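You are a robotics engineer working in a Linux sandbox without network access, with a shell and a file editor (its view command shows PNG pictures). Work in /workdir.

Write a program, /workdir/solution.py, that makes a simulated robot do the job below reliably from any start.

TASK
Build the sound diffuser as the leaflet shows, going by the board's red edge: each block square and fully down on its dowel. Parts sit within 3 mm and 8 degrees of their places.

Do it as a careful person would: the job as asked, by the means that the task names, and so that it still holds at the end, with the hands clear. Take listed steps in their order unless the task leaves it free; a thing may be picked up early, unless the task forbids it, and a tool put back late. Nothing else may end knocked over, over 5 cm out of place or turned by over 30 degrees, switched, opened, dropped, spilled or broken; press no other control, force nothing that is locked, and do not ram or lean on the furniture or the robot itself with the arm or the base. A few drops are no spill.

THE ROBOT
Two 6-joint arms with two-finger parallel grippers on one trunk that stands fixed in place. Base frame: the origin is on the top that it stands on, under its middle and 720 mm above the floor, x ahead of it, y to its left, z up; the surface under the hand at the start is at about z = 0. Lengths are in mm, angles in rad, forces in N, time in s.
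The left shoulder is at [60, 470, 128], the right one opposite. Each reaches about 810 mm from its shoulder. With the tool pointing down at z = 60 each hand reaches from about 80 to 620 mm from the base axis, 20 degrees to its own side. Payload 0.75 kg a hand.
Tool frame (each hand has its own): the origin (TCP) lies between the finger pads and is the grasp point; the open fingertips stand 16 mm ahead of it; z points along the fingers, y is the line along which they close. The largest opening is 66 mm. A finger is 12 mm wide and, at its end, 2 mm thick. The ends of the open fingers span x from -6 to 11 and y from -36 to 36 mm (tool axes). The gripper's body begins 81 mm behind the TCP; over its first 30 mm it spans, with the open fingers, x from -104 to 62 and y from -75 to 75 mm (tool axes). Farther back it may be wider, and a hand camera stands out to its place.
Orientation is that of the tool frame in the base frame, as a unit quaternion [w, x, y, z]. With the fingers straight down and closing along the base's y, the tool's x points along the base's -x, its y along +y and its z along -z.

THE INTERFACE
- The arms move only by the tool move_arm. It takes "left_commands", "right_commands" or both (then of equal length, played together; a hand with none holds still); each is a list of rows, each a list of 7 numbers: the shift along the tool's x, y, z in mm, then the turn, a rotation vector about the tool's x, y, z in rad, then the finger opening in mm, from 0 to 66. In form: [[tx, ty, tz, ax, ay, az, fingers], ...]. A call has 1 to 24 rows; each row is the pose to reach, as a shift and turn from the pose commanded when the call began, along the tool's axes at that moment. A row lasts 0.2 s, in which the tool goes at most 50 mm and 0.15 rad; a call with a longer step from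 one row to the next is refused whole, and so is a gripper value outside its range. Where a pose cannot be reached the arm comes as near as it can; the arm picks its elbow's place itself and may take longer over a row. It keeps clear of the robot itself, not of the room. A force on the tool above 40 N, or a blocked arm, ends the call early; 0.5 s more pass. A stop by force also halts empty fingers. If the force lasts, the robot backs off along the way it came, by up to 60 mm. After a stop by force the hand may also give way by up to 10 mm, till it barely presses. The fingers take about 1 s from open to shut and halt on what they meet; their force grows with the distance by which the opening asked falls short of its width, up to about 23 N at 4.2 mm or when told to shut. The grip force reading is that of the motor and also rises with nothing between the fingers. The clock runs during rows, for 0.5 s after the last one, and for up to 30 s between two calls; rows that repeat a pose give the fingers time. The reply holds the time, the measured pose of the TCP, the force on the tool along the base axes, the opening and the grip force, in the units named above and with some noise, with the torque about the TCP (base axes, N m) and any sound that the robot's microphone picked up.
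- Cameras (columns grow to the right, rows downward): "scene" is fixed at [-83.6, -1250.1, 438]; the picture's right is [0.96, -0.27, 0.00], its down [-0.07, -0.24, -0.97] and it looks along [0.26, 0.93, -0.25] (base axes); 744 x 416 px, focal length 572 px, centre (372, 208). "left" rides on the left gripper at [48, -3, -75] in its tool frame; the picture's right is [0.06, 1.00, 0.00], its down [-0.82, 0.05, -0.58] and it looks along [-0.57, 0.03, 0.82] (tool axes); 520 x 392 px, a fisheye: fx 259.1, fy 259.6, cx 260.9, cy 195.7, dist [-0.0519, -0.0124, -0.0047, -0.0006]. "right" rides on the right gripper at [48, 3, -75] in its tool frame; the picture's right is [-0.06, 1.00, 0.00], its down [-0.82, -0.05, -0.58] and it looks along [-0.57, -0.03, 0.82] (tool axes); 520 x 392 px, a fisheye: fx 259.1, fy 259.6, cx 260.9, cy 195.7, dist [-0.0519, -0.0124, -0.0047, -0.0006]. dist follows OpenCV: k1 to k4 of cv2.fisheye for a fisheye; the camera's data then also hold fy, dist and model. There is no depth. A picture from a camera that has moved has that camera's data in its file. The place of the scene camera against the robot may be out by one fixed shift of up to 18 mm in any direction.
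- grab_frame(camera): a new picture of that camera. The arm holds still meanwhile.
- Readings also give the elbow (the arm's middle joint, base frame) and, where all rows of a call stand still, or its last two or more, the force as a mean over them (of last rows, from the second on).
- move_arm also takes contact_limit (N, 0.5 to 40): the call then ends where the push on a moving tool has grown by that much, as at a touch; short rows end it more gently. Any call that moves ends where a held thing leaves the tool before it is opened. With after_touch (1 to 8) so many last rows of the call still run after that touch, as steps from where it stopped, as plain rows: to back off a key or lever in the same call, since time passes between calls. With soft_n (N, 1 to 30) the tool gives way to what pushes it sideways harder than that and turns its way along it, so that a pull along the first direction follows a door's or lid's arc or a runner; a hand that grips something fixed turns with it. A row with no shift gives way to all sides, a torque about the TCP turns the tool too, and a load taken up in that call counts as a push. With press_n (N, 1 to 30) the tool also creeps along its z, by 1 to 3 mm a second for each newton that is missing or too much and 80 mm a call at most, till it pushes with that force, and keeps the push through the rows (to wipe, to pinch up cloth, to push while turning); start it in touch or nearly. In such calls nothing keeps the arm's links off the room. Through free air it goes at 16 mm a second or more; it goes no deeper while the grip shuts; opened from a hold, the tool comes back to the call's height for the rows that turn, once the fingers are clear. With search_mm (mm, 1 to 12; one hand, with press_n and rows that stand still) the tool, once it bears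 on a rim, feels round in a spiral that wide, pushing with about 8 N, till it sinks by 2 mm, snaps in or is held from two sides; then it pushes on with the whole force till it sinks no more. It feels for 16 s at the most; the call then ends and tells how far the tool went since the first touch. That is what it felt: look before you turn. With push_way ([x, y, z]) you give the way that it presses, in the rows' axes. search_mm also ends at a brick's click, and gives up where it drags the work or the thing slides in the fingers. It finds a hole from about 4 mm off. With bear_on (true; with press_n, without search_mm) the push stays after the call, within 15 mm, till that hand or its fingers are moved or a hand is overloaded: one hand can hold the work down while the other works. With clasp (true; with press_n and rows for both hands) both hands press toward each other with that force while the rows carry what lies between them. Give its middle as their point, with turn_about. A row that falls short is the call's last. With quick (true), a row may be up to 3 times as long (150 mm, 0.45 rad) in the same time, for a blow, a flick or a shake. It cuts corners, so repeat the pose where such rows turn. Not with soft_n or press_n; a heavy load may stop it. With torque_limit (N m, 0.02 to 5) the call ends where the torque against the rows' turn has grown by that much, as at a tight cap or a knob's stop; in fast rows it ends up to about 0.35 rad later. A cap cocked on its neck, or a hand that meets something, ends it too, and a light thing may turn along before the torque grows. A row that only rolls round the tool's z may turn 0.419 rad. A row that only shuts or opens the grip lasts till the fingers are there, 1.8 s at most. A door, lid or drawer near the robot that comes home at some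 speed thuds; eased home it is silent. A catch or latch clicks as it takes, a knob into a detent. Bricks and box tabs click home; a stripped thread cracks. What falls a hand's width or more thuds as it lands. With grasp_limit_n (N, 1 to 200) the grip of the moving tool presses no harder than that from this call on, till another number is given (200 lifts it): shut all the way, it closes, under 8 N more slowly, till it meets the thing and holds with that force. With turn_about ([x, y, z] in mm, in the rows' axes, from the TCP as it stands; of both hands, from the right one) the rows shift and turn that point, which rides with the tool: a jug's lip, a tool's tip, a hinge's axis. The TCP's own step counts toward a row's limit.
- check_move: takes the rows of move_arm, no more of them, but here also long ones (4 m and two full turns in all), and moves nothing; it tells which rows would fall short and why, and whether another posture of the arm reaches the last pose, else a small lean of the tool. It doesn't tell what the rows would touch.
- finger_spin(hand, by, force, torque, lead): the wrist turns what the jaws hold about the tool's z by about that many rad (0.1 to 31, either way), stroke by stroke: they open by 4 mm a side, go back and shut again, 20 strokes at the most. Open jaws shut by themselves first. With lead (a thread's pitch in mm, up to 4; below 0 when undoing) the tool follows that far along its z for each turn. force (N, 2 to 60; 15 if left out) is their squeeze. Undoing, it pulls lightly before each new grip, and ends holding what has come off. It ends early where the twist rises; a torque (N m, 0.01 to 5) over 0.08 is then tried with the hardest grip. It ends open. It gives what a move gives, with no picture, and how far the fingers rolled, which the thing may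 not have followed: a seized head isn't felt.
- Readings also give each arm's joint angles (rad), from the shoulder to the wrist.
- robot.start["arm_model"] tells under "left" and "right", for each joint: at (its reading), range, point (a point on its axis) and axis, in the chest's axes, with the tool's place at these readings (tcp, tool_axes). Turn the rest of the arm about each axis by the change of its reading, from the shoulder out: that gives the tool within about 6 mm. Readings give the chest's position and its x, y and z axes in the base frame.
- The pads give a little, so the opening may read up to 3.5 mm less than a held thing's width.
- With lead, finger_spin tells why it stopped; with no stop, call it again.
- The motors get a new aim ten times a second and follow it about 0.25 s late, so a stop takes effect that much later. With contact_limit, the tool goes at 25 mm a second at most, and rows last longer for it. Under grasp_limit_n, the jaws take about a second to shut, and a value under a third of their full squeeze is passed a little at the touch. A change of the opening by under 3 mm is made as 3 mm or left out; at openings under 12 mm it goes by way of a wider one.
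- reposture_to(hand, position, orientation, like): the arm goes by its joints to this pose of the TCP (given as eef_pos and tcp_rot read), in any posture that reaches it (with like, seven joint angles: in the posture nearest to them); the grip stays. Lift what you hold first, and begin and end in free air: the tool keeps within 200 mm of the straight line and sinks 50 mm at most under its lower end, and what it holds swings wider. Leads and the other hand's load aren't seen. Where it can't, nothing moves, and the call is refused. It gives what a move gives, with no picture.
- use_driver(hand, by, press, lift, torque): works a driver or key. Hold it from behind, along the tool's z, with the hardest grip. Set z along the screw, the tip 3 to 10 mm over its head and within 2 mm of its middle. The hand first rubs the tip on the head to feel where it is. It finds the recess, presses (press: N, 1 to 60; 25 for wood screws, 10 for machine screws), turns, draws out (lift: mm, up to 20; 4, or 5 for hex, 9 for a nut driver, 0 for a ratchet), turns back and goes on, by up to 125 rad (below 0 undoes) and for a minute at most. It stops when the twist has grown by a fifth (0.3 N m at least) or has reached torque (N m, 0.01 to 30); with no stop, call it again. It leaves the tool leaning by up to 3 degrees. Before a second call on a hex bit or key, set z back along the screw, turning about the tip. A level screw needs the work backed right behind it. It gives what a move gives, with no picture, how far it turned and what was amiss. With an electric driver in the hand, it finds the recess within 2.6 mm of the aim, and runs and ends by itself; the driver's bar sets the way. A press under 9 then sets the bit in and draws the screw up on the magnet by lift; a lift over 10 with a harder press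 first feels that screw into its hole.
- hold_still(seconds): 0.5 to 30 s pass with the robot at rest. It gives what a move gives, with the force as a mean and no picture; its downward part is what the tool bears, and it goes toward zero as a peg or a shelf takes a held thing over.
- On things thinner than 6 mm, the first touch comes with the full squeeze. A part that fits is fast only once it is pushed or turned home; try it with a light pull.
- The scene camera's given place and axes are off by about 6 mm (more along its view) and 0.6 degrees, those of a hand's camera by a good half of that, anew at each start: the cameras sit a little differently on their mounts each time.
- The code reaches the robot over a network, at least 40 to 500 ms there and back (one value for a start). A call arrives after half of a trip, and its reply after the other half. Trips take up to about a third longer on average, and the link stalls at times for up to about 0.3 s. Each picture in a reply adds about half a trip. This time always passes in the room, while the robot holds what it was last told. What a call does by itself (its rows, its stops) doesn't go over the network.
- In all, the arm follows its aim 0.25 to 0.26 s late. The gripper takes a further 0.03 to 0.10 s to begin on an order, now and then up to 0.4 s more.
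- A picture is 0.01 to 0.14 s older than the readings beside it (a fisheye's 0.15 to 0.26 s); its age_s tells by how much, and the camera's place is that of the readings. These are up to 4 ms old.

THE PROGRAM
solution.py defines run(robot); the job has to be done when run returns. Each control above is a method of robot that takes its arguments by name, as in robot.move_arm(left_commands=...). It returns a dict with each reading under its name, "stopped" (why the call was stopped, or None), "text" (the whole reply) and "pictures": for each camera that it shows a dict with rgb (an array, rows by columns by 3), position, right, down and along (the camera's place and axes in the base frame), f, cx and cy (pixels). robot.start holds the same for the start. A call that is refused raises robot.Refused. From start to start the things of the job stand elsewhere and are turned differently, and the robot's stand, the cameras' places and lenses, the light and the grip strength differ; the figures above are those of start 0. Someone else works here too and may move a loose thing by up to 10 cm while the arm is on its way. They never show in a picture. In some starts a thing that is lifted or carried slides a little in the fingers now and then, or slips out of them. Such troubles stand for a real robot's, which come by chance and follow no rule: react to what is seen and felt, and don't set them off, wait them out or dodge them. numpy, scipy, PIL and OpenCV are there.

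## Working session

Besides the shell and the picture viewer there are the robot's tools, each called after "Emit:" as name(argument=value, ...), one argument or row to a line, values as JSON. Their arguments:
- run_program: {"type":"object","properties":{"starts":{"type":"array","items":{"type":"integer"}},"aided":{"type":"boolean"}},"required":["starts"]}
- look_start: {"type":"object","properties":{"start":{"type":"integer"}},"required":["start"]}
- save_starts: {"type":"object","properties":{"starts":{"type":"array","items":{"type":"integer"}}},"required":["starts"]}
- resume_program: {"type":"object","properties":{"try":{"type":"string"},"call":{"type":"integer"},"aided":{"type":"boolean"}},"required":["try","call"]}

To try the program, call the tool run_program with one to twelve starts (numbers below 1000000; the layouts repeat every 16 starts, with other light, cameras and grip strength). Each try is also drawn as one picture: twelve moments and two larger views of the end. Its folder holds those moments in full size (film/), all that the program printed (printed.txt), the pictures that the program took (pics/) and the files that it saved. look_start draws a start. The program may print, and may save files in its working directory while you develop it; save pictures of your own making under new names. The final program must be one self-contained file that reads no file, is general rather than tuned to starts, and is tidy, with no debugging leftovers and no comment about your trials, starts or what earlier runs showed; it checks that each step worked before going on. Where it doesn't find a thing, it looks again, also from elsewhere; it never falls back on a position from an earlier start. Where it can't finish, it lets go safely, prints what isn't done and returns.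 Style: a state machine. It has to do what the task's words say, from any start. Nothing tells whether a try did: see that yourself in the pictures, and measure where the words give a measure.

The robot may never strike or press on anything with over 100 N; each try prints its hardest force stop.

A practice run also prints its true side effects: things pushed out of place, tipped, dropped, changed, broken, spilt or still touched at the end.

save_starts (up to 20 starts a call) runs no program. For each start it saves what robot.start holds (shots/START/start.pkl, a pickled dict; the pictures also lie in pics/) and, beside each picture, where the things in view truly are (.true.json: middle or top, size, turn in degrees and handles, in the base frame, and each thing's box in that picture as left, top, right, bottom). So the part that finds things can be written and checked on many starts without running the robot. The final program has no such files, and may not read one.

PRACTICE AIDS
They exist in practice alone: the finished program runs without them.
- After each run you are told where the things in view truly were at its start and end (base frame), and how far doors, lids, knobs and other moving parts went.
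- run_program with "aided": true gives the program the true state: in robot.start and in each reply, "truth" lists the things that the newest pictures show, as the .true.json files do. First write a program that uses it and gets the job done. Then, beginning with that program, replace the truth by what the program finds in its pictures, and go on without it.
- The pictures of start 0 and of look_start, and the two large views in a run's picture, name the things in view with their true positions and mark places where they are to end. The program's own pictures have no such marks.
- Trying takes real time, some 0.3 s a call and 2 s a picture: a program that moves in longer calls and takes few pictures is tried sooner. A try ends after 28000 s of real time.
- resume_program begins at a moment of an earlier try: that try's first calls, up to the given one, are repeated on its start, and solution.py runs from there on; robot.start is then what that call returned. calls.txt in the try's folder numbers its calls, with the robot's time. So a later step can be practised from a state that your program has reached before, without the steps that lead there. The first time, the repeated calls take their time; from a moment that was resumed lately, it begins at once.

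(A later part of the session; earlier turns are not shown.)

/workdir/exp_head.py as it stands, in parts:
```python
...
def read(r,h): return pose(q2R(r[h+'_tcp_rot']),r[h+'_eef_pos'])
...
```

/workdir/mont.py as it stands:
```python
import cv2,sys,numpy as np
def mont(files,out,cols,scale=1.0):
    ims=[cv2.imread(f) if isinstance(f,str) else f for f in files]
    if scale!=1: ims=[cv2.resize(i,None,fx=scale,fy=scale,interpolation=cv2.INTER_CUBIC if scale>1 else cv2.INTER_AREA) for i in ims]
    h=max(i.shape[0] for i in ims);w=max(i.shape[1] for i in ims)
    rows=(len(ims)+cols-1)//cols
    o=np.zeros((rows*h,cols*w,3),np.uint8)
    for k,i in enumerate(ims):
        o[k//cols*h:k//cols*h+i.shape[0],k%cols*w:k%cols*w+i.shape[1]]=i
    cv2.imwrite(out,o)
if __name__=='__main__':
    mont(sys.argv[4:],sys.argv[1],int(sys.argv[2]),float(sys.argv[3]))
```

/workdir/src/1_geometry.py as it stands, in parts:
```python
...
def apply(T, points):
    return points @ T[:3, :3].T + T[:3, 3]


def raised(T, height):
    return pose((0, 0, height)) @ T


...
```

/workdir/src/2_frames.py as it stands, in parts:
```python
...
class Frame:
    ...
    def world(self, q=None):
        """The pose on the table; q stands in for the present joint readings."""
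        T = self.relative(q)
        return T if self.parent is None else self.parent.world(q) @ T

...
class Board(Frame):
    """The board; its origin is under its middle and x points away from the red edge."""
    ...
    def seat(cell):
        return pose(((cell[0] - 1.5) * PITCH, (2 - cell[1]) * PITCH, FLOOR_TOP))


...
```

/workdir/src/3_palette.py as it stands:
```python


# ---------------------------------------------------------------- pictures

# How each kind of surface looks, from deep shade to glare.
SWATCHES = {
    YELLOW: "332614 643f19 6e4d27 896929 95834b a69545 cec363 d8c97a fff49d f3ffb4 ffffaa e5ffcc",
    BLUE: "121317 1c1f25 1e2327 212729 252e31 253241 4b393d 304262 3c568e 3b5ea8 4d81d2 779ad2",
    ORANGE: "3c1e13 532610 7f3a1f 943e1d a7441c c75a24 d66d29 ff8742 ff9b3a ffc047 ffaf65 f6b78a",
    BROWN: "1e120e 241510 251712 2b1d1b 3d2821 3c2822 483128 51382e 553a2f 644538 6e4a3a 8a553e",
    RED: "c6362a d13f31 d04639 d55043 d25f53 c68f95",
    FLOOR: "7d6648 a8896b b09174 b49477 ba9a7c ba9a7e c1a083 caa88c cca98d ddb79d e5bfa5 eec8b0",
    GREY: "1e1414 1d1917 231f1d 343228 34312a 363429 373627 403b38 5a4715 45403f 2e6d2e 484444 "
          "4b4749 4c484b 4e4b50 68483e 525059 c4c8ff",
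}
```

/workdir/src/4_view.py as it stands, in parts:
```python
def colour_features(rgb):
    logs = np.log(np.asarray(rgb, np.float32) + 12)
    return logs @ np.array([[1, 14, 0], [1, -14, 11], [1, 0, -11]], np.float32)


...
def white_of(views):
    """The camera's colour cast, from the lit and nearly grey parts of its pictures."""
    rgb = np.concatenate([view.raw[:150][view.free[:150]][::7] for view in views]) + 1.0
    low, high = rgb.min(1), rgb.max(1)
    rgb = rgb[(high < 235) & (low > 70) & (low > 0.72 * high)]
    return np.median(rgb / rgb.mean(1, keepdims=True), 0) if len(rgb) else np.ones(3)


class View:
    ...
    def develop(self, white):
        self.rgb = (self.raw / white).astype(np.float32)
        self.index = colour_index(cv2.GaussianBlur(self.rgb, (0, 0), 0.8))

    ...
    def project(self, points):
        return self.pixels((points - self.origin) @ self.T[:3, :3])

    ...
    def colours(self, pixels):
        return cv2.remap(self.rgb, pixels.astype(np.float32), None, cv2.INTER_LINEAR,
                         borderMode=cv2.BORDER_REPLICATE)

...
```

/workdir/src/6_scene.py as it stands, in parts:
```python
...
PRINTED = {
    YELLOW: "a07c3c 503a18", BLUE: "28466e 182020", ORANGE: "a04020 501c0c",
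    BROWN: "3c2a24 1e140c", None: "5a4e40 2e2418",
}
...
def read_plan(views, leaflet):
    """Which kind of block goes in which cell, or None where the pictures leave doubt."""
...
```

```bash
cd /workdir && cat src/6_scene.py lab.py t13.py t17.py
```

```text
# ---------------------------------------------------------------- finding things

# How the plan's squares look in light and shade; None is a square with no block.
PRINTED = {
    YELLOW: "a07c3c 503a18", BLUE: "28466e 182020", ORANGE: "a04020 501c0c",
    BROWN: "3c2a24 1e140c", None: "5a4e40 2e2418",
}


def find_board(view):
    """The board's pose by its red edge and pale floor, or None."""
    xs, ys, near = np.arange(40, 660, 4), np.arange(-400, 400, 4), np.arange(-144, 145, 4)
    at = view.at(view.project(grid(xs, ys, [22])))
    seen = (COLOUR_TABLE[view.index[at]][:, [RED, FLOOR]] - 0.3) * view.free[at][:, None]
    seen = seen.reshape(len(xs), len(ys), 2).astype(np.float32)
    best, place = 0.15, None
    for yaw in np.arange(0, 360, 4) * DEG:
        x, y, _ = (grid(near, near, [0]) @ rot_z(yaw)).T
        red, floor = np.abs(x + INNER_X + RIM_WIDTH / 2) < 0.7 * RIM_WIDTH, np.abs(x) < INNER_X
        pattern = np.c_[8 * red, floor] * (np.abs(y) < INNER_Y)[:, None]
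        pattern = (pattern / pattern.sum()).reshape(len(near), len(near), 2).astype(np.float32)
        _, score, _, (j, i) = cv2.minMaxLoc(cv2.matchTemplate(seen, pattern, cv2.TM_CCORR))
        if score > best:
            best, place = score, pose((xs[i] - near[0], ys[j] - near[0], 0), rot_z(yaw))
    return place


def find_leaflet(views):
    """The leaflet, by the dark outline of its plan, or None."""
    along = np.linspace(-0.85, 0.85, 6)
    outward = np.array([[1, 0, 0], [-1, 0, 0], [0, 1, 0], [0, -1, 0]])[:, None]
    unit = outward + outward[..., [1, 0, 2]] * along[:, None]
    outline = Leaflet.printed(unit * [INNER_X + RIM_WIDTH, INNER_Y + RIM_WIDTH, 0])
    lights = [cv2.GaussianBlur(np.log(view.rgb.mean(2) + 12), (0, 0), 1) for view in views]

    def contrast(feet, R, margin):
        total = count = 0
        for view, light in zip(views, lights):
            paper, ink = (view.at(view.project(feet[:, None, None] + (outline + m * outward) @ R.T))
                          for m in (margin, -margin))
            free = view.free[paper] & view.free[ink]
            total += (np.tanh(light[paper] - light[ink]) * free).sum(2)
            count += free.sum(2)
        return np.sort(total / (count + 3), 1) @ [0.25, 0.35, 0.25, 0.15]

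    def placed(x):
        return pose((x[0], x[1], 0), rot_z(x[2]) @ rot_y(-Leaflet.LEAN))

    feet, tries = grid(np.arange(440, 600, 6), np.arange(-400, 200, 6), [0]), []
    for yaw in np.arange(-15, 16, 7.5) * DEG:
        scores = contrast(feet, placed((0, 0, yaw))[:3, :3], 6)
        tries.append((scores.max(), *feet[scores.argmax(), :2], yaw))
    rough = np.array(max(tries)[1:])

    def sharpness(change):
        T = placed(rough + change)
        return np.mean([contrast(T[None, :3, 3], T[:3, :3], margin) for margin in (2, 3, 4.5)])

    change, score = climb(sharpness, np.array([4, 4, 4 * DEG]))
    return Leaflet(placed(rough + change)) if score > 0.3 else None


def read_plan(views, leaflet):
    """Which kind of block goes in which cell, or None where the pictures leave doubt."""
    kinds = list(PRINTED)
    swatches = [colour_features([list(bytes.fromhex(s)) for s in PRINTED[kind].split()])
                for kind in kinds]
    patch = grid((-9, 0, 9), (-9, 0, 9), [0])
    points = Leaflet.printed(np.array([Board.seat(cell)[:3, 3] + patch for cell in CELLS]))
    votes = np.zeros((len(CELLS), len(kinds)))
    for view in views:
        pixels = view.project(apply(leaflet.world(), points))
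        features = colour_features(np.median(view.colours(pixels), 1))
        likeness = np.array([np.exp(-0.5 * ((features[:, None] - s) ** 2).sum(2)).sum(1)
                             for s in swatches]).T
        likeness /= likeness.sum(1, keepdims=True) + 0.003
        votes += likeness * view.free[view.at(pixels)].all(1)[:, None]
    second, first = np.sort(votes, 1)[:, -2:].T
    if (first < 1.5 * second + 0.7).any():
        return None
    return {cell: kinds[i] for cell, i in zip(CELLS, votes.argmax(1)) if kinds[i] is not None}


def in_the_open(view, block, others):
    """The pixels where neither a nearer block nor one of the same colour is in the way."""
    def distance(thing):
        return np.linalg.norm(apply(thing.world(view.q), np.array(thing.box.centre))[:2]
                              - view.origin[:2])

    free = view.free.copy()
    for other in others:
        if other is not block and (other.kind == block.kind or distance(other) < distance(block)):
            free &= view.silhouette(other) == 0
    return free


def coverage(view, block, others):
    """How many of the block's pixels are in view, and the share of its colour on and round them."""
    free, mask = in_the_open(view, block, others), view.silhouette(block)
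    inside = free & (mask > 0)
    around = free & (cv2.dilate(mask, np.ones((13, 13))) > cv2.dilate(mask, np.ones((5, 5))))
    on, off = (COLOUR_TABLE[view.index[part], block.kind].sum() / (part.sum() + 1)
               for part in (inside, around))
    return inside.sum(), on, off


def match_silhouette(views, block, others, steps, about=None):
    """Shifts and turns the block till it covers its colour best; returns how well it does.

    steps (mm and degrees) are along the block's axes, or those of the pose about.
    """
    maps = [(2 * COLOUR_TABLE[view.index, block.kind] - 1) * in_the_open(view, block, others)
            for view in views]
    area = sum(int(view.silhouette(block).sum()) for view in views) + 1
    steps = np.multiply(steps, Frame.UNITS)
    ways, steps = np.eye(6)[steps > 0], steps[steps > 0]
    start, pivot = block.local, pose() if about is None else inverse(block.world()) @ about

    def score(x):
        change = x @ ways
        block.local = start @ pivot @ pose(change[:3], rot(change[3:])) @ inverse(pivot)
        masks = [view.silhouette(block) for view in views]
        total = sum(cv2.mean(m, mask)[0] * cv2.countNonZero(mask) for m, mask in zip(maps, masks))
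        return total - 0.002 * area * np.abs(x / steps).sum()

    return score(climb(score, steps)[0])


def likely_spots(views, kind, known, height):
    """Places on the table where the views agree on this colour up to this height, best first."""
    xs, ys = np.arange(-40, 690, 5), np.arange(-580, 581, 5)
    hits, looks = np.zeros((2, len(xs) * len(ys)))
    other_kinds = [k for k in HEIGHTS if k != kind]
    for view in views:
        chance = COLOUR_TABLE[view.index, kind]
        counts = view.free * (1 - 0.8 * COLOUR_TABLE[:, other_kinds].sum(1)[view.index])
        for block in known:
            if block.kind == kind:
                counts[view.silhouette(block) > 0] = 0
        ground = grid(xs, ys, [0])
        near = np.linalg.norm(ground - view.origin, axis=1) < 520
        for z in np.linspace(6, height - 6, 4):
            at = view.at(view.project(ground[near] + [0, 0, z]))
            hits[near] += chance[at] * counts[at]
            looks[near] += counts[at]
    hits, looks = (cv2.blur(a.reshape(len(xs), len(ys)), (7, 7)) for a in (hits, looks))
    score = hits / (looks + 1)
    peaks = np.argwhere((score > 0.5) & (score == cv2.dilate(score, np.ones((9, 9)))))
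    return [(xs[i], ys[j]) for i, j in sorted(peaks, key=lambda peak: -score[tuple(peak)])]


def examine(views, kind, spot, known):
    """A block of this kind fitted at the spot, and how sure that is, from 0 to 1."""
    block = Block(kind, pose((*spot, 0)))

    def size(view):
        mask = view.silhouette(block) > 0
        return (mask & view.free).sum() ** 2 / (mask.sum() + 1)

    views = sorted(views, key=size)[-3:]
    fits = []
    for yaw in (0, 45 * DEG):
        block.local = pose((*spot, 0), rot_z(yaw))
        fits.append((match_silhouette(views, block, known, (4, 4, 0, 0, 0, 15)), block.local))
    block.local = max(fits, key=lambda fit: fit[0])[1]
    area, on, off = np.array([coverage(view, block, known) for view in views]).T
    return block, area @ (on - off) / (area.sum() + 100)
import glob,pickle,time,sys
for f in sorted(glob.glob('/workdir/src/*.py')): exec(compile(open(f).read(),f,'exec'))
from mont import mont
np.set_printoptions(precision=2,suppress=True,linewidth=200)
COL=np.array([(0,230,255),(255,80,0),(0,120,255),(30,50,120),(0,0,255),(130,180,200),(90,90,90)],np.float32)
def classes(v): return (COLOUR_TABLE[v.index]@COL).astype(np.uint8)
def draw(v,boxes,sc=2,reach=2):
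    im=np.clip(v.rgb[...,::-1],0,255).astype(np.uint8).copy();im[~v.free]=im[~v.free]*.7+[40,0,0]
    im=cv2.resize(im,None,fx=sc,fy=sc,interpolation=cv2.INTER_CUBIC)
    S=Solids(boxes,v.q);E=find_edges(v,S,reach)
    if E is not None:
      for a,b,w,n in zip(v.project(S.points(E.box,E.unit)),E.target,E.weight,E.normal):
        e=(b-a)@n
        cv2.circle(im,tuple(((a+.5)*sc*16-8).astype(int).tolist()),18,(0,0,255) if w<.01 else (0,255,0) if abs(e)<1 else (255,0,255),-1,cv2.LINE_AA,4)
    return im
def xyy(T): return np.r_[T[:2,3],np.arctan2(T[1,0],T[0,0])/DEG]
def truthblocks(th):
    K={v:k for k,v in HEIGHTS.items()}
    return [Block(K[int(t['size'][2])],pose([*t['centre'][:2],0],rot_z(t['yaw']*DEG))) for t in th]
def labelled(v,boxes,n=150,rng=np.random.default_rng(0)):
    """raw colours and their kinds"""
    S=Solids(boxes,v.q);U=grid(np.arange(0,392,2),np.arange(0,520,2))[:,::-1];D=v.rays(U);k,d=S.cast(v.origin,D)
    X=v.origin+D*(-v.origin[2]/np.minimum(D[:,2:],-1e-3))
    k=np.where(np.isfinite(d)|((X[:,0]>110)&(X[:,0]<450)&(abs(X[:,1])<400)),k,20).reshape(196,260).astype(np.uint8);k[k==PAPER]=20
    k[~v.free[::2,::2]]=20;K=np.ones((5,5),np.uint8);k[cv2.erode(k,K)!=cv2.dilate(k,K)]=20;k=k.ravel()
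    im=cv2.GaussianBlur(v.raw.astype(np.float32),(0,0),.8);out=[]
    dw=S.centre[S.kind==DOWEL]
    if len(dw):
        near=np.linalg.norm(np.cross(D[k==FLOOR,None],dw-v.origin),axis=2).min(1)<11;k[np.flatnonzero(k==FLOOR)[near]]=20
        P=np.r_[dw+[0,0,1],dw+[0,0,5]];dd=np.linalg.norm(P-v.origin,axis=1);at=v.at(v.project(P));ok=v.free[at]&(dd<260)
        for o in((4,0,0),(-4,0,0),(0,4,0),(0,-4,0)): ok&=S.cast(v.origin,(P+o-v.origin)/dd[:,None])[1]>dd
        out.append(np.c_[im[at][ok],np.full(ok.sum(),DOWEL)])
    for c in range(7):
        i=np.flatnonzero(k==c)
        if len(i): i=rng.choice(i,min(len(i),int(np.sqrt(len(i))*2)),replace=False);out.append(np.c_[im[::2,::2].reshape(-1,3)[i],np.full(len(i),c)])
    return np.concatenate(out) if out else np.zeros((0,4))
from lab import *
def white(views):
    px=np.concatenate([v.raw[:150:3,::3][v.free[:150:3,::3]] for v in views]).astype(float)+1
    k=(px.max(1)<235)&(px.min(1)>70)&(px.min(1)>.72*px.max(1));w=np.median(px[k]/px[k].mean(1)[:,None],0);return w
def locate(v):
    xs,ys=np.arange(60,640,4),np.arange(-380,380,4);G=grid(xs,ys,[22]);at=v.at(v.project(G))
    P=((COLOUR_TABLE[v.index[at]][:,[RED,FLOOR]]-.3)*v.free[at][:,None]).reshape(len(xs),len(ys),2).astype(np.float32)
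    t=np.arange(-144,145,4);best=(-1e9,)
    for yaw in np.arange(0,360,4)*DEG:
        x,y,_=(grid(t,t,[0])@rot_z(yaw)).T;ins=abs(y)<INNER_Y
        T=np.c_[8*ins*(abs(x+INNER_X+RIM_WIDTH/2)<RIM_WIDTH*.7),ins*(abs(x)<INNER_X)].reshape(len(t),len(t),2).astype(np.float32)
        _,sc,_,(j,i)=cv2.minMaxLoc(cv2.matchTemplate(P,T,cv2.TM_CCORR));best=max(best,(sc/T.sum(),xs[i]+144,ys[j]+144,yaw))
    return pose((best[1],best[2],0),rot_z(best[3])),best[0]
def prior(F,a):
    F.reset(a.base,[5,5,2,.4,.4,1.2]);F.reset(a.joints,[0,.5,.5,4,1.5,4]);F.reset(a.camera,[3,3,3,.4,.4,.4]);F.reset(a.tool,[0]*6)
JIT=[.3,.3,.3,.07,.07,.07]
out={}
for f in sorted(glob.glob('runs/008_*/log.pkl')):
    t0=time.time();st,log=pickle.load(open(f,'rb'));arms={h:Arm(None,h) for h in('left','right')}
    V=[View(e[4]['pictures'][e[0]],arms[e[0]]) for e in log];F=Filter();bd=Board(pose());F.reset(bd,[50,50,0,0,0,20]);s=''
    for h,a in arms.items():
        prior(F,a);vs=[v for v in V if v.arm is a];a.white=white(vs)
        for v in vs: v.develop(a.white)
        T,sc=locate(vs[0]);s+=' | %.2f'%sc
        b2=Board(T);F2=Filter();prior(F2,a);F2.reset(b2,[50,50,0,0,0,20])
        for k in (0,1,2,12,3,5):
            a.tool.local=pose();F2.reset(a.tool,JIT);g,n=F2.update(vs[k],b2.boxes(CELLS),(16,12,8,5,3,2));s+=' %.2f'%(g[b2]/(n[b2]+1))
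        a.b=b2.local
    m=(xyy(arms['left'].b)+xyy(arms['right'].b))/2;s+=str(xyy(arms['left'].b)-xyy(arms['right'].b));bd.local=pose([*m[:2],0],rot_z(m[2]*DEG))
    for a in arms.values(): a.base.local=bd.local@inverse(a.b)@a.base.local
    B=truthblocks(st['truth'])
    for b in B: F.reset(b,[6,6,0,0,0,3])
    boxes=bd.boxes([c for c in CELLS if c not in((0,3),(2,1))])+[b.box for b in B]
    for rs in((12,8,5,3,2),(4,2)):
      for k in (0,1,2,12,3,5,4,11,10,9,13,6,8,7):
        for v in (V[k],V[14+k]):
            v.arm.tool.local=pose();F.reset(v.arm.tool,JIT)
            for b in B: F.loosen(b,[.3,.3,0,0,0,.5])
            g,n=F.update(v,boxes,rs);v.good=sum(g.values())/(sum(n.values())+1)
    print(f[-10:-8],s,xyy(bd.local),min(v.good for v in V).__round__(2),round(time.time()-t0),arms['left'].white,arms['right'].white)
    for v in V: v.rgb=v.index=None
    out[f[-10:-8]]=(V,bd,B)
pickle.dump(out,open('cal3.pkl','wb'))
from lab import *
import lab
C=pickle.load(open('cal3.pkl','rb'));PL='BON-B YNBYO O-ONY BNYOB'.split();L={};cols=[]
for s,(V,bd,B) in C.items():
    for h in (0,14):
        w=white_of(V[h:h+14])
        for v in V[h:h+14]: v.develop(w)
    t0=time.time();vs=[V[k+o] for k in(0,1,2,3,4,5) for o in(0,14)];lf=find_leaflet(vs);L[s]=lf;t1=time.time()
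    patch = grid((-9, 0, 9), (-9, 0, 9), [0]);pts = Leaflet.printed(np.array([Board.seat(cell)[:3, 3] + patch for cell in CELLS]))
    for v in vs:
        u=v.project(apply(lf.local,pts));c=np.median(v.colours(u),1);ok=v.free[v.at(u)].all(1)
        cols+=[(*c[i],'YBON-'.index(PL[r][k])) for i,(r,k) in enumerate(CELLS) if ok[i]]
    o='';known=[]
    for kind in (BROWN,ORANGE,BLUE,YELLOW):
        o+=' | '
        for sp in likely_spots(V,kind,known,HEIGHTS[kind])[:8]:
            b,q=examine(V,kind,sp,known);d=[xyy(b.local)-xyy(t.local) for t in B if t.kind==kind];d=min(d,key=lambda d:np.hypot(*d[:2]));e=np.hypot(*d[:2])
            o+=' %d'%(q*100)+('(%d,%d)'%sp if e>10 else '' if e<2.5 and abs((d[2]+45)%90-45)<4 else '[%.0f %.0f]'%(e,(d[2]+45)%90-45))
            if q>.6: known.append(b)
    print(s,xyy(lf.local).round(),'%.0f %.0f'%(t1-t0,time.time()-t1),o)
    for v in V: v.rgb=v.index=None
pickle.dump((L,np.array(cols)),open('leaf2.pkl','wb'))
A=np.array(cols);l=np.log(A[:,:3]+12);im=np.zeros((600,1500,3),np.uint8)
for i in np.random.permutation(len(A)):
    a,b,c=l[i];col=COL[[0,1,2,3,5][int(A[i,3])]]
    for x,y in(((a-b)*370+150,450-(b-c)*450),((a-b)*370+650,590-((a+b+c)/3-2.7)*200),((b-c)*350+1170,590-((a+b+c)/3-2.7)*200)): cv2.circle(im,(int(x),int(y)),2,col.tolist(),-1)
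cv2.imwrite('v/a.png',im)
```

View /workdir/v/a.png

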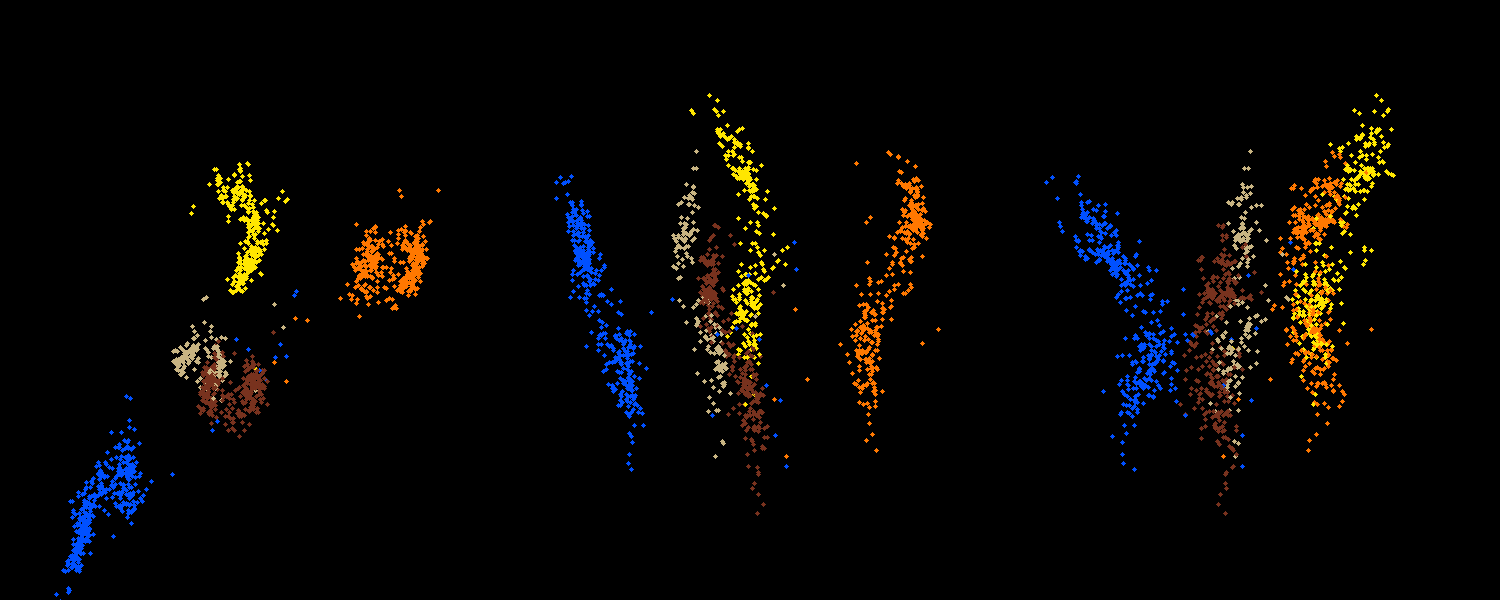

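```bash
cd /workdir && cat solution.py train.py mont.py
```

```text
"""Builds the sound diffuser that the leaflet shows.

The hand cameras find the board, the leaflet and the blocks. Every picture also refines
the arms' calibration, so that a held block can be steered onto its dowel by sight.
Lengths are in mm and angles in rad.
"""
import itertools
from collections import Counter, namedtuple

import cv2
import numpy as np
from scipy.optimize import linear_sum_assignment
from scipy.spatial.transform import Rotation

DEG = np.pi / 180


# ---------------------------------------------------------------- geometry

def rot(vector):
    return cv2.Rodrigues(np.asarray(vector, float))[0]


def rot_vector(R):
    return Rotation.from_matrix(R).as_rotvec()


def rot_y(angle):
    c, s = np.cos(angle), np.sin(angle)
    return np.array([[c, 0, s], [0, 1, 0], [-s, 0, c]])


def rot_z(angle):
    c, s = np.cos(angle), np.sin(angle)
    return np.array([[c, -s, 0], [s, c, 0], [0, 0, 1]])


def pose(position=(0, 0, 0), R=None):
    T = np.eye(4)
    T[:3, 3] = position
    if R is not None:
        T[:3, :3] = R
    return T


def inverse(T):
    return pose(-T[:3, :3].T @ T[:3, 3], T[:3, :3].T)


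def apply(T, points):
    return points @ T[:3, :3].T + T[:3, 3]


def raised(T, height):
    return pose((0, 0, height)) @ T


def grid(*axes):
    """All combinations of the given values, one in each row."""
    return np.stack(np.meshgrid(*axes, indexing="ij"), -1).reshape(-1, len(axes)).astype(float)


# ---------------------------------------------------------------- kinematics

UPPER_ARM = np.array([59.55, 0, 300])
FOREARM, HAND_LENGTH = 300, 199.74
JOINT_LOW = np.array([-2.9, -1.7, 0.55, -1.5, 0.35, -2.85])
JOINT_HIGH = np.array([2.9, 1.15, 2.95, 1.5, 2.12, 2.85])


def forward(q):
    """The tool's pose from the shoulder, and a point and the axis of each joint."""
    waist = rot_z(q[0])
    upper = waist @ rot_y(q[1])
    fore = upper @ rot_y(q[2]) @ rot_z(q[3])
    hand = fore @ rot_y(q[4]) @ rot_z(q[5])
    elbow = upper @ UPPER_ARM
    wrist = elbow + FOREARM * fore[:, 2]
    points = np.array([0 * elbow, 0 * elbow, elbow, wrist, wrist, wrist])
    axes = np.array([waist[:, 2], waist[:, 1], waist[:, 1], fore[:, 2], fore[:, 1], hand[:, 2]])
    return pose(wrist + HAND_LENGTH * hand[:, 2], hand), points, axes


def backward(T):
    """The joint angles for a tool pose given from the shoulder; stretched out if too far."""
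    wrist = T[:3, 3] - HAND_LENGTH * T[:3, 2]
    upper, kink = np.linalg.norm(UPPER_ARM), np.arctan2(UPPER_ARM[0], UPPER_ARM[2])
    cosine = np.clip((wrist @ wrist - upper ** 2 - FOREARM ** 2) / (2 * upper * FOREARM), -1, 1)
    bend = np.arccos(cosine)
    waist = np.arctan2(wrist[1], wrist[0])
    shoulder = (np.arctan2(np.hypot(wrist[0], wrist[1]), wrist[2]) - kink
                - np.arctan2(FOREARM * np.sin(bend), upper + FOREARM * cosine))
    M = (rot_z(waist) @ rot_y(shoulder + bend + kink)).T @ T[:3, :3]
    return np.array([waist, shoulder, bend + kink, np.arctan2(M[1, 2], M[0, 2]),
                     np.arccos(np.clip(M[2, 2], -1, 1)), np.arctan2(M[2, 1], -M[2, 0])])


def tool_pose(position, heading, tilt=0.0):
    """Fingers down and leaning by tilt toward heading; the camera is on the other side."""
    return pose(position, rot_z(heading) @ rot_y(np.pi - tilt))
import pickle
VIEWS=[(300,70,235,70,10),(320,50,205,90,5),(270,40,200,25,0),(320,90,200,-5,35),(330,0,200,0,45),(380,160,175,125,20),(430,270,230,0,0),(490,350,220,10,10),(380,400,230,90,0),(250,320,230,0,0),(140,200,230,90,0),(170,80,215,80,5),(250,130,170,50,20)]
def run(robot):
    log=[];cmd={}
    def rep(h,T):
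        s=1 if h=='left' else -1;S=np.array([60,470*s,128]);q=backward(pose(-S)@T);sg=np.array([-s,1,1,-s,1,-s])
        r=robot.reposture_to(hand=h,position=T[:3,3].tolist(),orientation=Rotation.from_matrix(T[:3,:3]).as_quat()[[3,0,1,2]].tolist(),like=np.insert(q*sg,2,0).tolist());cmd[h]=pose(-S)@T
    def go(h,T):
        s=1 if h=='left' else -1;T=pose([-60,-470*s,-128])@T;A=cmd[h];qa,qb=backward(A),backward(T)
        n=max(np.linalg.norm(T[:3,3]-A[:3,3])/44,sum(np.linalg.norm(rot_vector(forward(qa+(qb-qa)*i/10)[0][:3,:3].T@forward(qa+(qb-qa)*(i+1)/10)[0][:3,:3])) for i in range(10))/.12,1.2)
        t=np.r_[np.linspace(0,1-.8/n,int(np.ceil(n-.8))+1)[1:],1-.3/n,1-.1/n,1]
        P=[pose(A[:3,3]+(T[:3,3]-A[:3,3])*a,forward(qa+(qb-qa)*a)[0][:3,:3]) for a in t]
        for i in range(0,len(P),24):
            D=[inverse(cmd[h])@Y for Y in P[i:i+24]];r=robot.move_arm(**{h+'_commands':[[*d[:3,3].tolist(),*rot_vector(d[:3,:3]).tolist(),66] for d in D]});cmd[h]=P[i:i+24][-1]
        log.append((h,qb,qb-backward(P[-3]),r,robot.grab_frame(camera=h)))
    park={h:tool_pose([260,330*s,230],-30*s*DEG) for h,s in(('left',1),('right',-1))}
    for h in park: rep(h,park[h])
    for h,s in(('left',1),('right',-1)):
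        for x,y,z,a,t in VIEWS: go(h,tool_pose([x,y*s,z],-s*a*DEG,t*DEG))
        go(h,park[h])
    pickle.dump((robot.start,log),open('log.pkl','wb'))
from lab import *
from scipy.optimize import minimize
from scipy.cluster.vq import kmeans2
import textwrap
rng=np.random.default_rng(0)
def train(A,counts=(12,12,12,12,6,12,18),N=7000):
    A=A.copy();A[:,3]=LOOKS_LIKE[A[:,3].astype(int)]
    A=np.r_[A,np.c_[rng.uniform(225,255,(len(A)//200,1))*[.95,1,1.06],np.full(len(A)//200,GREY)]]
    A=np.concatenate([A[rng.choice(np.flatnonzero(A[:,3]==k),N*(2 if k==GREY else 1))] for k in range(7)])
    X=colour_features(np.clip(A[:,:3]*np.exp(rng.normal(0,.012,(len(A),3))+rng.normal(-.03,.08,(len(A),1))),0,255)).astype(float);y=A[:,3].astype(int)
    M=np.array([[1,14,0],[1,-14,11],[1,0,-11.]]);Mi=np.linalg.inv(M)
    S0=np.concatenate([kmeans2(X[y==k],n,minit='++',seed=1)[0] for k,n in enumerate(counts)]);c=np.repeat(np.arange(7),counts);own=(y[:,None]==c)
    def f(s):
        S=s.reshape(-1,3);z=2*X@S.T-(S*S).sum(1);z-=z.max(1,keepdims=True);p=np.exp(z);p/=p.sum(1,keepdims=True);t=(p*own).sum(1)
        g=-(p*own-p*t[:,None])/(t+.03)[:,None];f.t=t;f.p=p;L=S@Mi;ex=L-np.clip(L,np.log(12),np.log(267))
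        return -np.log(t+.03).sum()+2*((S-S0)**2).sum()+3e4*(ex**2).sum(),(2*g.T@X-2*g.sum(0)[:,None]*S+4*(S-S0)+6e4*ex@Mi.T).ravel()
    r=minimize(f,S0.ravel(),jac=True,method='L-BFGS-B',options=dict(maxiter=200))
    print(np.array([[f.p[y==k][:,c==j].sum(1).mean() for j in range(7)] for k in range(7)]))
    rgb=np.clip(np.round(np.exp(r.x.reshape(-1,3)@Mi)-12),0,255).astype(int);t='\n\n# ---------------------------------------------------------------- pictures\n\n# How each kind of surface looks, from deep shade to glare.\nSWATCHES = {\n'
    for k,n in enumerate('YELLOW BLUE ORANGE BROWN RED FLOOR GREY'.split()):
        w=['%02x%02x%02x'%tuple(a) for a in sorted(rgb[c==k].tolist(),key=sum)];L=[' '.join(w[i:i+12]) for i in range(0,len(w),12)]
        t+=f'    {n}: "'+(' "\n'+' '*(6+len(n))+'"').join(L)+'",\n'
    open('src/3_palette.py','w').write(t+'}\n')
def base():
    D=pickle.load(open('lab1.pkl','rb'));C=pickle.load(open('cal3.pkl','rb'));A=[]
    for (s,h),d in D.items():
        if s in C: w=white_of([v for v in C[s][0] if v.arm.hand==h])
        else:
            st,log=pickle.load(open(f'runs/004_start{s}/log.pkl','rb'));w=white_of([View(e[3]['pictures'][h],Arm(None,h)) for e in log if e[0]=='pic' and e[1]==h][:14])
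        A.append(d/np.r_[w,1])
    A=np.concatenate(A);np.save('lab1.npy',A);return A
if __name__=='__main__': train(base())
import cv2,sys,numpy as np
def mont(files,out,cols,scale=1.0):
    ims=[cv2.imread(f) if isinstance(f,str) else f for f in files]
    if scale!=1: ims=[cv2.resize(i,None,fx=scale,fy=scale,interpolation=cv2.INTER_CUBIC if scale>1 else cv2.INTER_AREA) for i in ims]
    h=max(i.shape[0] for i in ims);w=max(i.shape[1] for i in ims)
    rows=(len(ims)+cols-1)//cols
    o=np.zeros((rows*h,cols*w,3),np.uint8)
    for k,i in enumerate(ims):
        o[k//cols*h:k//cols*h+i.shape[0],k%cols*w:k%cols*w+i.shape[1]]=i
    cv2.imwrite(out,o)
if __name__=='__main__':
    mont(sys.argv[4:],sys.argv[1],int(sys.argv[2]),float(sys.argv[3]))
```

View /workdir/start0/pics/000_scene.png

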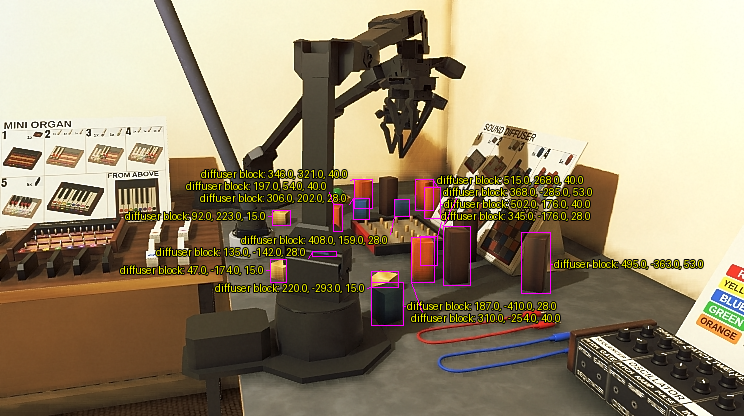

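```bash
cd /workdir && cat > t18.py <<'E'
from lab import *
import lab
from scipy.cluster.vq import kmeans2
L,A=pickle.load(open('leaf2.pkl','rb'));X=colour_features(A[:,:3]).astype(float);y=A[:,3].astype(int)
Mi=np.linalg.inv(np.array([[1,14,0],[1,-14,11],[1,0,-11.]]))
counts=(5,4,3,4,4);S0=[]
for k,n in enumerate(counts):
    x=X[y==k];d=np.sort(np.linalg.norm(x[:,None]-x,axis=2),1)[:,12];x=x[d<np.percentile(d,93)];S0.append(kmeans2(x,n,minit='++',seed=1)[0])
S0=np.concatenate(S0);c=np.repeat(np.arange(5),counts);own=y[:,None]==c
def f(s):
    S=s.reshape(-1,3);p=np.exp(-.5*((X[:,None]-S)**2).sum(2));p/=p.sum(1,keepdims=True)+.003;f.p=p
    return -np.log((p*own).sum(1)+.03).sum()+3*((S-S0)**2).sum()
r=minimize(f,S0.ravel(),method='L-BFGS-B',options=dict(maxiter=60))
print(np.array([[f.p[y==k][:,c==j].sum(1).mean() for j in range(5)] for k in range(5)]))
rgb=np.clip(np.round(np.exp(r.x.reshape(-1,3)@Mi)-12),0,255).astype(int)
for k,n in enumerate((YELLOW,BLUE,ORANGE,BROWN,None)):
    PRINTED[n]=' '.join('%02x%02x%02x'%tuple(a) for a in sorted(rgb[c==k].tolist(),key=sum))
print(PRINTED)
C=pickle.load(open('cal3.pkl','rb'))
src=open('src/6_scene.py').read();i=src.index('def read_plan');j=src.index('def in_the_open')
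exec(src[i:j].replace("    if (first <","    print((first-1.5*second).min().round(1),end=' ')\n    if (first <"))
for s,(V,bd,B) in C.items():
    for h in (0,14):
        w=white_of(V[h:h+14])
        for v in V[h:h+14]: v.develop(w)
    vs=[V[k+o] for k in(0,1,2,3,4,5) for o in(0,14)]
    p=read_plan(vs,L[s]);print(s,p and ''.join('YBON-'[p.get(c,4)] for c in CELLS))
    for v in V: v.rgb=v.index=None
E
OMP_NUM_THREADS=1 python t18.py
```

```text
[[0.98 0.   0.   0.   0.01]
 [0.01 0.97 0.   0.02 0.  ]
 [0.   0.   0.99 0.01 0.  ]
 [0.   0.   0.   0.86 0.13]
 [0.02 0.   0.   0.25 0.73]]
{0: '412f1a 533c21 906a3a a67f42 ba9650', 1: '1a1c20 222628 333f49 3d4d63', 2: '482414 8f4129 af4f2f', 3: '1e120f 2b1d1a 4b3b37 524039', None: '1d1811 211c13 646047 80785a'}
0.3 17 None
0.4 18 None
3.5 19 BON-BYNBYOO-ONYBNYOB
-1.4 20 None
1.1 21 BON-BYNBYOO-ONYBNYOB
1.8 22 BON-BYNBYOO-ONYBNYOB
3.8 24 BON-BYNBYOO-ONYBNYOB
2.6 25 BON-BYNBYOO-ONYBNYOB
3.0 26 BON-BYNBYOO-ONYBNYOB
2.8 27 BON-BYNBYOO-ONYBNYOB
0.6 29 None
-0.5 30 None
```

```bash
cd /workdir && cat > t19.py <<'E'
from lab import *
C=pickle.load(open('cal3.pkl','rb'));ims=[]
for s,(V,bd,B) in C.items():
    for h in (0,14):
        w=white_of(V[h:h+14])
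        for v in V[h:h+14]: v.develop(w)
    vs=[V[k+o] for k in(0,1,2,3,5,12) for o in(0,14)]
    tot=np.zeros(20);cnt=np.zeros(20)
    for v in vs:
        P=apply(bd.world(),np.array([raised(Board.seat(c),10)[:3,3] for c in CELLS]))
        side=np.cross(P-v.origin,[0,0,1]);side/=np.linalg.norm(side,axis=1,keepdims=True)
        px=v.project(P[:,None]+side[:,None]*np.array([-8,0,8])[:,None]);f=colour_features(v.colours(px))
        d=np.linalg.norm(f[:,[0,2]]-f[:,[1]],axis=2).min(1);ok=v.free[v.at(px)].all(1)
        tot+=np.minimum(d,2)*ok;cnt+=ok
    print(s,(tot/cnt).round(1))
    if s in('17','20','30','22'): ims.append(np.clip(V[1].rgb[...,::-1],0,255).astype(np.uint8));ims.append(np.clip(V[18].rgb[...,::-1],0,255).astype(np.uint8))
    for v in V: v.rgb=v.index=None
mont(ims,'v/a.png',4,.8)
E
OMP_NUM_THREADS=1 python t19.py
```

```text
17 [1.9 2.  2.  0.2 2.  1.9 1.9 2.  1.9 2.  2.  0.2 2.  1.9 2.  2.  2.  2.  2.  2. ]
18 [2.  2.  2.  0.2 2.  2.  1.9 2.  2.  2.  2.  0.2 2.  2.  2.  2.  2.  2.  2.  2. ]
19 [2.  2.  2.  0.4 2.  2.  2.  2.  1.9 2.  2.  0.2 2.  2.  2.  2.  2.  2.  2.  2. ]
20 [2.  2.  2.  0.3 2.  2.  1.9 2.  2.  2.  2.  0.2 2.  2.  2.  2.  2.  2.  2.  2. ]
21 [2.  2.  2.  0.2 2.  2.  1.8 2.  1.9 2.  2.  0.2 2.  2.  2.  2.  2.  2.  2.  2. ]
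22 [1.9 2.  2.  0.2 2.  1.9 1.9 2.  2.  2.  2.  0.1 2.  2.  2.  2.  2.  2.  2.  2. ]
24 [2.  2.  2.  0.3 2.  2.  2.  2.  2.  2.  2.  0.3 2.  2.  2.  2.  2.  2.  2.  2. ]
25 [2.  2.  2.  0.3 2.  2.  1.9 2.  2.  2.  2.  0.2 2.  2.  2.  2.  2.  2.  2.  2. ]
26 [2.  2.  2.  0.2 2.  2.  1.8 2.  2.  2.  2.  0.2 2.  2.  2.  2.  2.  2.  2.  2. ]
27 [2.  2.  2.  0.3 2.  2.  1.9 2.  2.  2.  2.  0.2 2.  2.  1.9 2.  2.  2.  2.  1.8]
29 [2.  2.  2.  0.2 2.  2.  1.9 2.  2.  2.  2.  0.1 2.  2.  2.  2.  2.  2.  1.9 2. ]
30 [2.  2.  2.  0.2 2.  1.9 1.8 2.  1.9 2.  2.  0.2 2.  2.  1.9 2.  2.  2.  1.9 2. ]
```

```bash
cd /workdir && df -h . | tail -1; ls runs/008_start17 runs/008_start17/pics | head -30; cat > t20.py <<'E'
from lab import *
st,log=pickle.load(open('runs/008_start17/log.pkl','rb'))
e=log[3];print({k:v for k,v in e[3].items() if k not in('pictures','truth','text')});p=e[4]['pictures']['left'];print({k:v for k,v in p.items() if k!='rgb'},list(e[4].keys()))
fs=sorted(glob.glob('runs/008_start17/pics/*.png'));print(len(fs))
for f in fs[:9]:
    im=cv2.imread(f)[...,::-1]
    if im.shape==p['rgb'].shape: print(f,np.abs(im.astype(int)-p['rgb']).max())
print([ (j['range']) for j in st['arm_model']['left']['joints']] if 'joints' in st['arm_model']['left'] else st['arm_model']['left'])
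print(st['truth'][0])
E
OMP_NUM_THREADS=1 python t20.py; head -5 runs/008_start17/calls.txt | cut -c1-200
```

```text
/dev/vda        252G  2.5G   79G   4% /
runs/008_start17:
calls.txt
film
film.png
log.pkl
pics
printed.txt
solution.py

runs/008_start17/pics:
000_left.json
000_left.png
000_right.json
000_right.png
000_scene.json
000_scene.png
005_left.json
005_left.png
007_left.json
007_left.png
010_left.json
010_left.png
012_left.json
012_left.png
015_left.json
015_left.png
018_left.json
018_left.png
021_left.json
021_left.png
{'stopped': None, 't': 16.5, 'left_eef_pos': [321.0, 90.4, 185.8], 'left_tcp_rot': [0.291, -0.038, 0.956, 0.028], 'left_contact_force': [2.8, -6.8, 0.8], 'left_ft_torque': [0.1, 0.07, -0.01], 'left_grip_width': 65.9, 'left_finger_force': 0.0, 'left_joint angles': [1.206, 0.232, 0.0, 1.522, -0.602, 1.29, 1.428], 'left_elbow': [105.0, 350.9, 405.9], 'right_eef_pos': [258.9, -329.1, 226.0], 'right_tcp_rot': [-0.006, -0.259, 0.966, -0.003], 'right_contact_force': [0.9, 2.8, 1.1], 'right_ft_torque': [-0.01, 0.06, -0.04], 'right_grip_width': 65.9, 'right_finger_force': 0.0, 'right_joint angles': [0.616, -0.372, 0.0, 1.955, 0.0, 1.573, 0.093], 'right_elbow': [16.2, -500.8, 429.2], "left joints allow a turn about the tool's z of": [4.363, -1.571], 'chest position': [-0.0, -0.0, 127.9], 'chest axes': [[1.0, 0.0, 0.0], [0.0, 1.0, 0.0], [0.0, 0.0, 1.0]]}
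{'position': array([239.9,  79.6, 220.6]), 'right': array([-0.14,  0.99, -0.  ]), 'down': array([0.35, 0.05, 0.93]), 'along': array([ 0.93,  0.13, -0.36]), 'f': 259.1, 'cx': 260.9, 'cy': 195.7, 'fy': 259.6, 'dist': array([-0.05, -0.01, -0.  , -0.  ]), 'model': 'fisheye', 'age_s': 0.18} ['stopped', 'text', 'taken', 'truth', 'pictures']
31
runs/008_start17/pics/000_left.png 251
runs/008_start17/pics/000_right.png 255
runs/008_start17/pics/005_left.png 255
runs/008_start17/pics/007_left.png 255
runs/008_start17/pics/010_left.png 252
runs/008_start17/pics/012_left.png 0
runs/008_start17/pics/015_left.png 255
runs/008_start17/pics/018_left.png 255
{'at': [0.91961, 0.37472, 0.0, 1.01369, 0.00122, 1.77448, 0.91159], 'range': [[-3.05433, 3.05433], [-1.81514, 1.22173], [0.0, 0.0], [0.03491, 3.10669], [-3.05433, 3.05433], [-1.8326, 2.19911], [-3.05433, 3.05433]], 'point': [[60.0, 470.0, -48.0], [60.0, 470.0, 0.0], [60.0, 470.0, 0.0], [160.1, 338.6, 257.4], [279.3, 182.1, 293.7], [338.9, 103.9, 311.8], [337.5, 105.6, 207.1]], 'axis': [[0.0, 0.0, -1.0], [0.7954, 0.6061, 0.0], [0.0, 0.0, 0.0], [0.7954, 0.6061, 0.0], [-0.596, 0.7822, -0.1814], [0.7956, 0.6059, -0.0013], [0.0138, -0.0161, 0.9998]], 'slides': [False, False, False, False, False, False, False], 'tcp': [336.3, 107.1, 112.1], 'tool_axes': [[-0.9999, 0.0074, 0.0132], [0.0076, 0.9998, 0.016], [-0.013, 0.0161, -0.9998]]}
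{'name': 'diffuser block', 'centre': [278.0, 321.0, 15.0], 'size': [38.0, 38.0, 30.0], 'yaw': -55.0, 'tilt': 0, 'foot_top_z': [0.0, 30.0]}
1 1.9 s reposture_to
2 3.9 s reposture_to
3 6.6 s move_arm
4 6.9 s grab_frame
5 9.2 s move_arm
```

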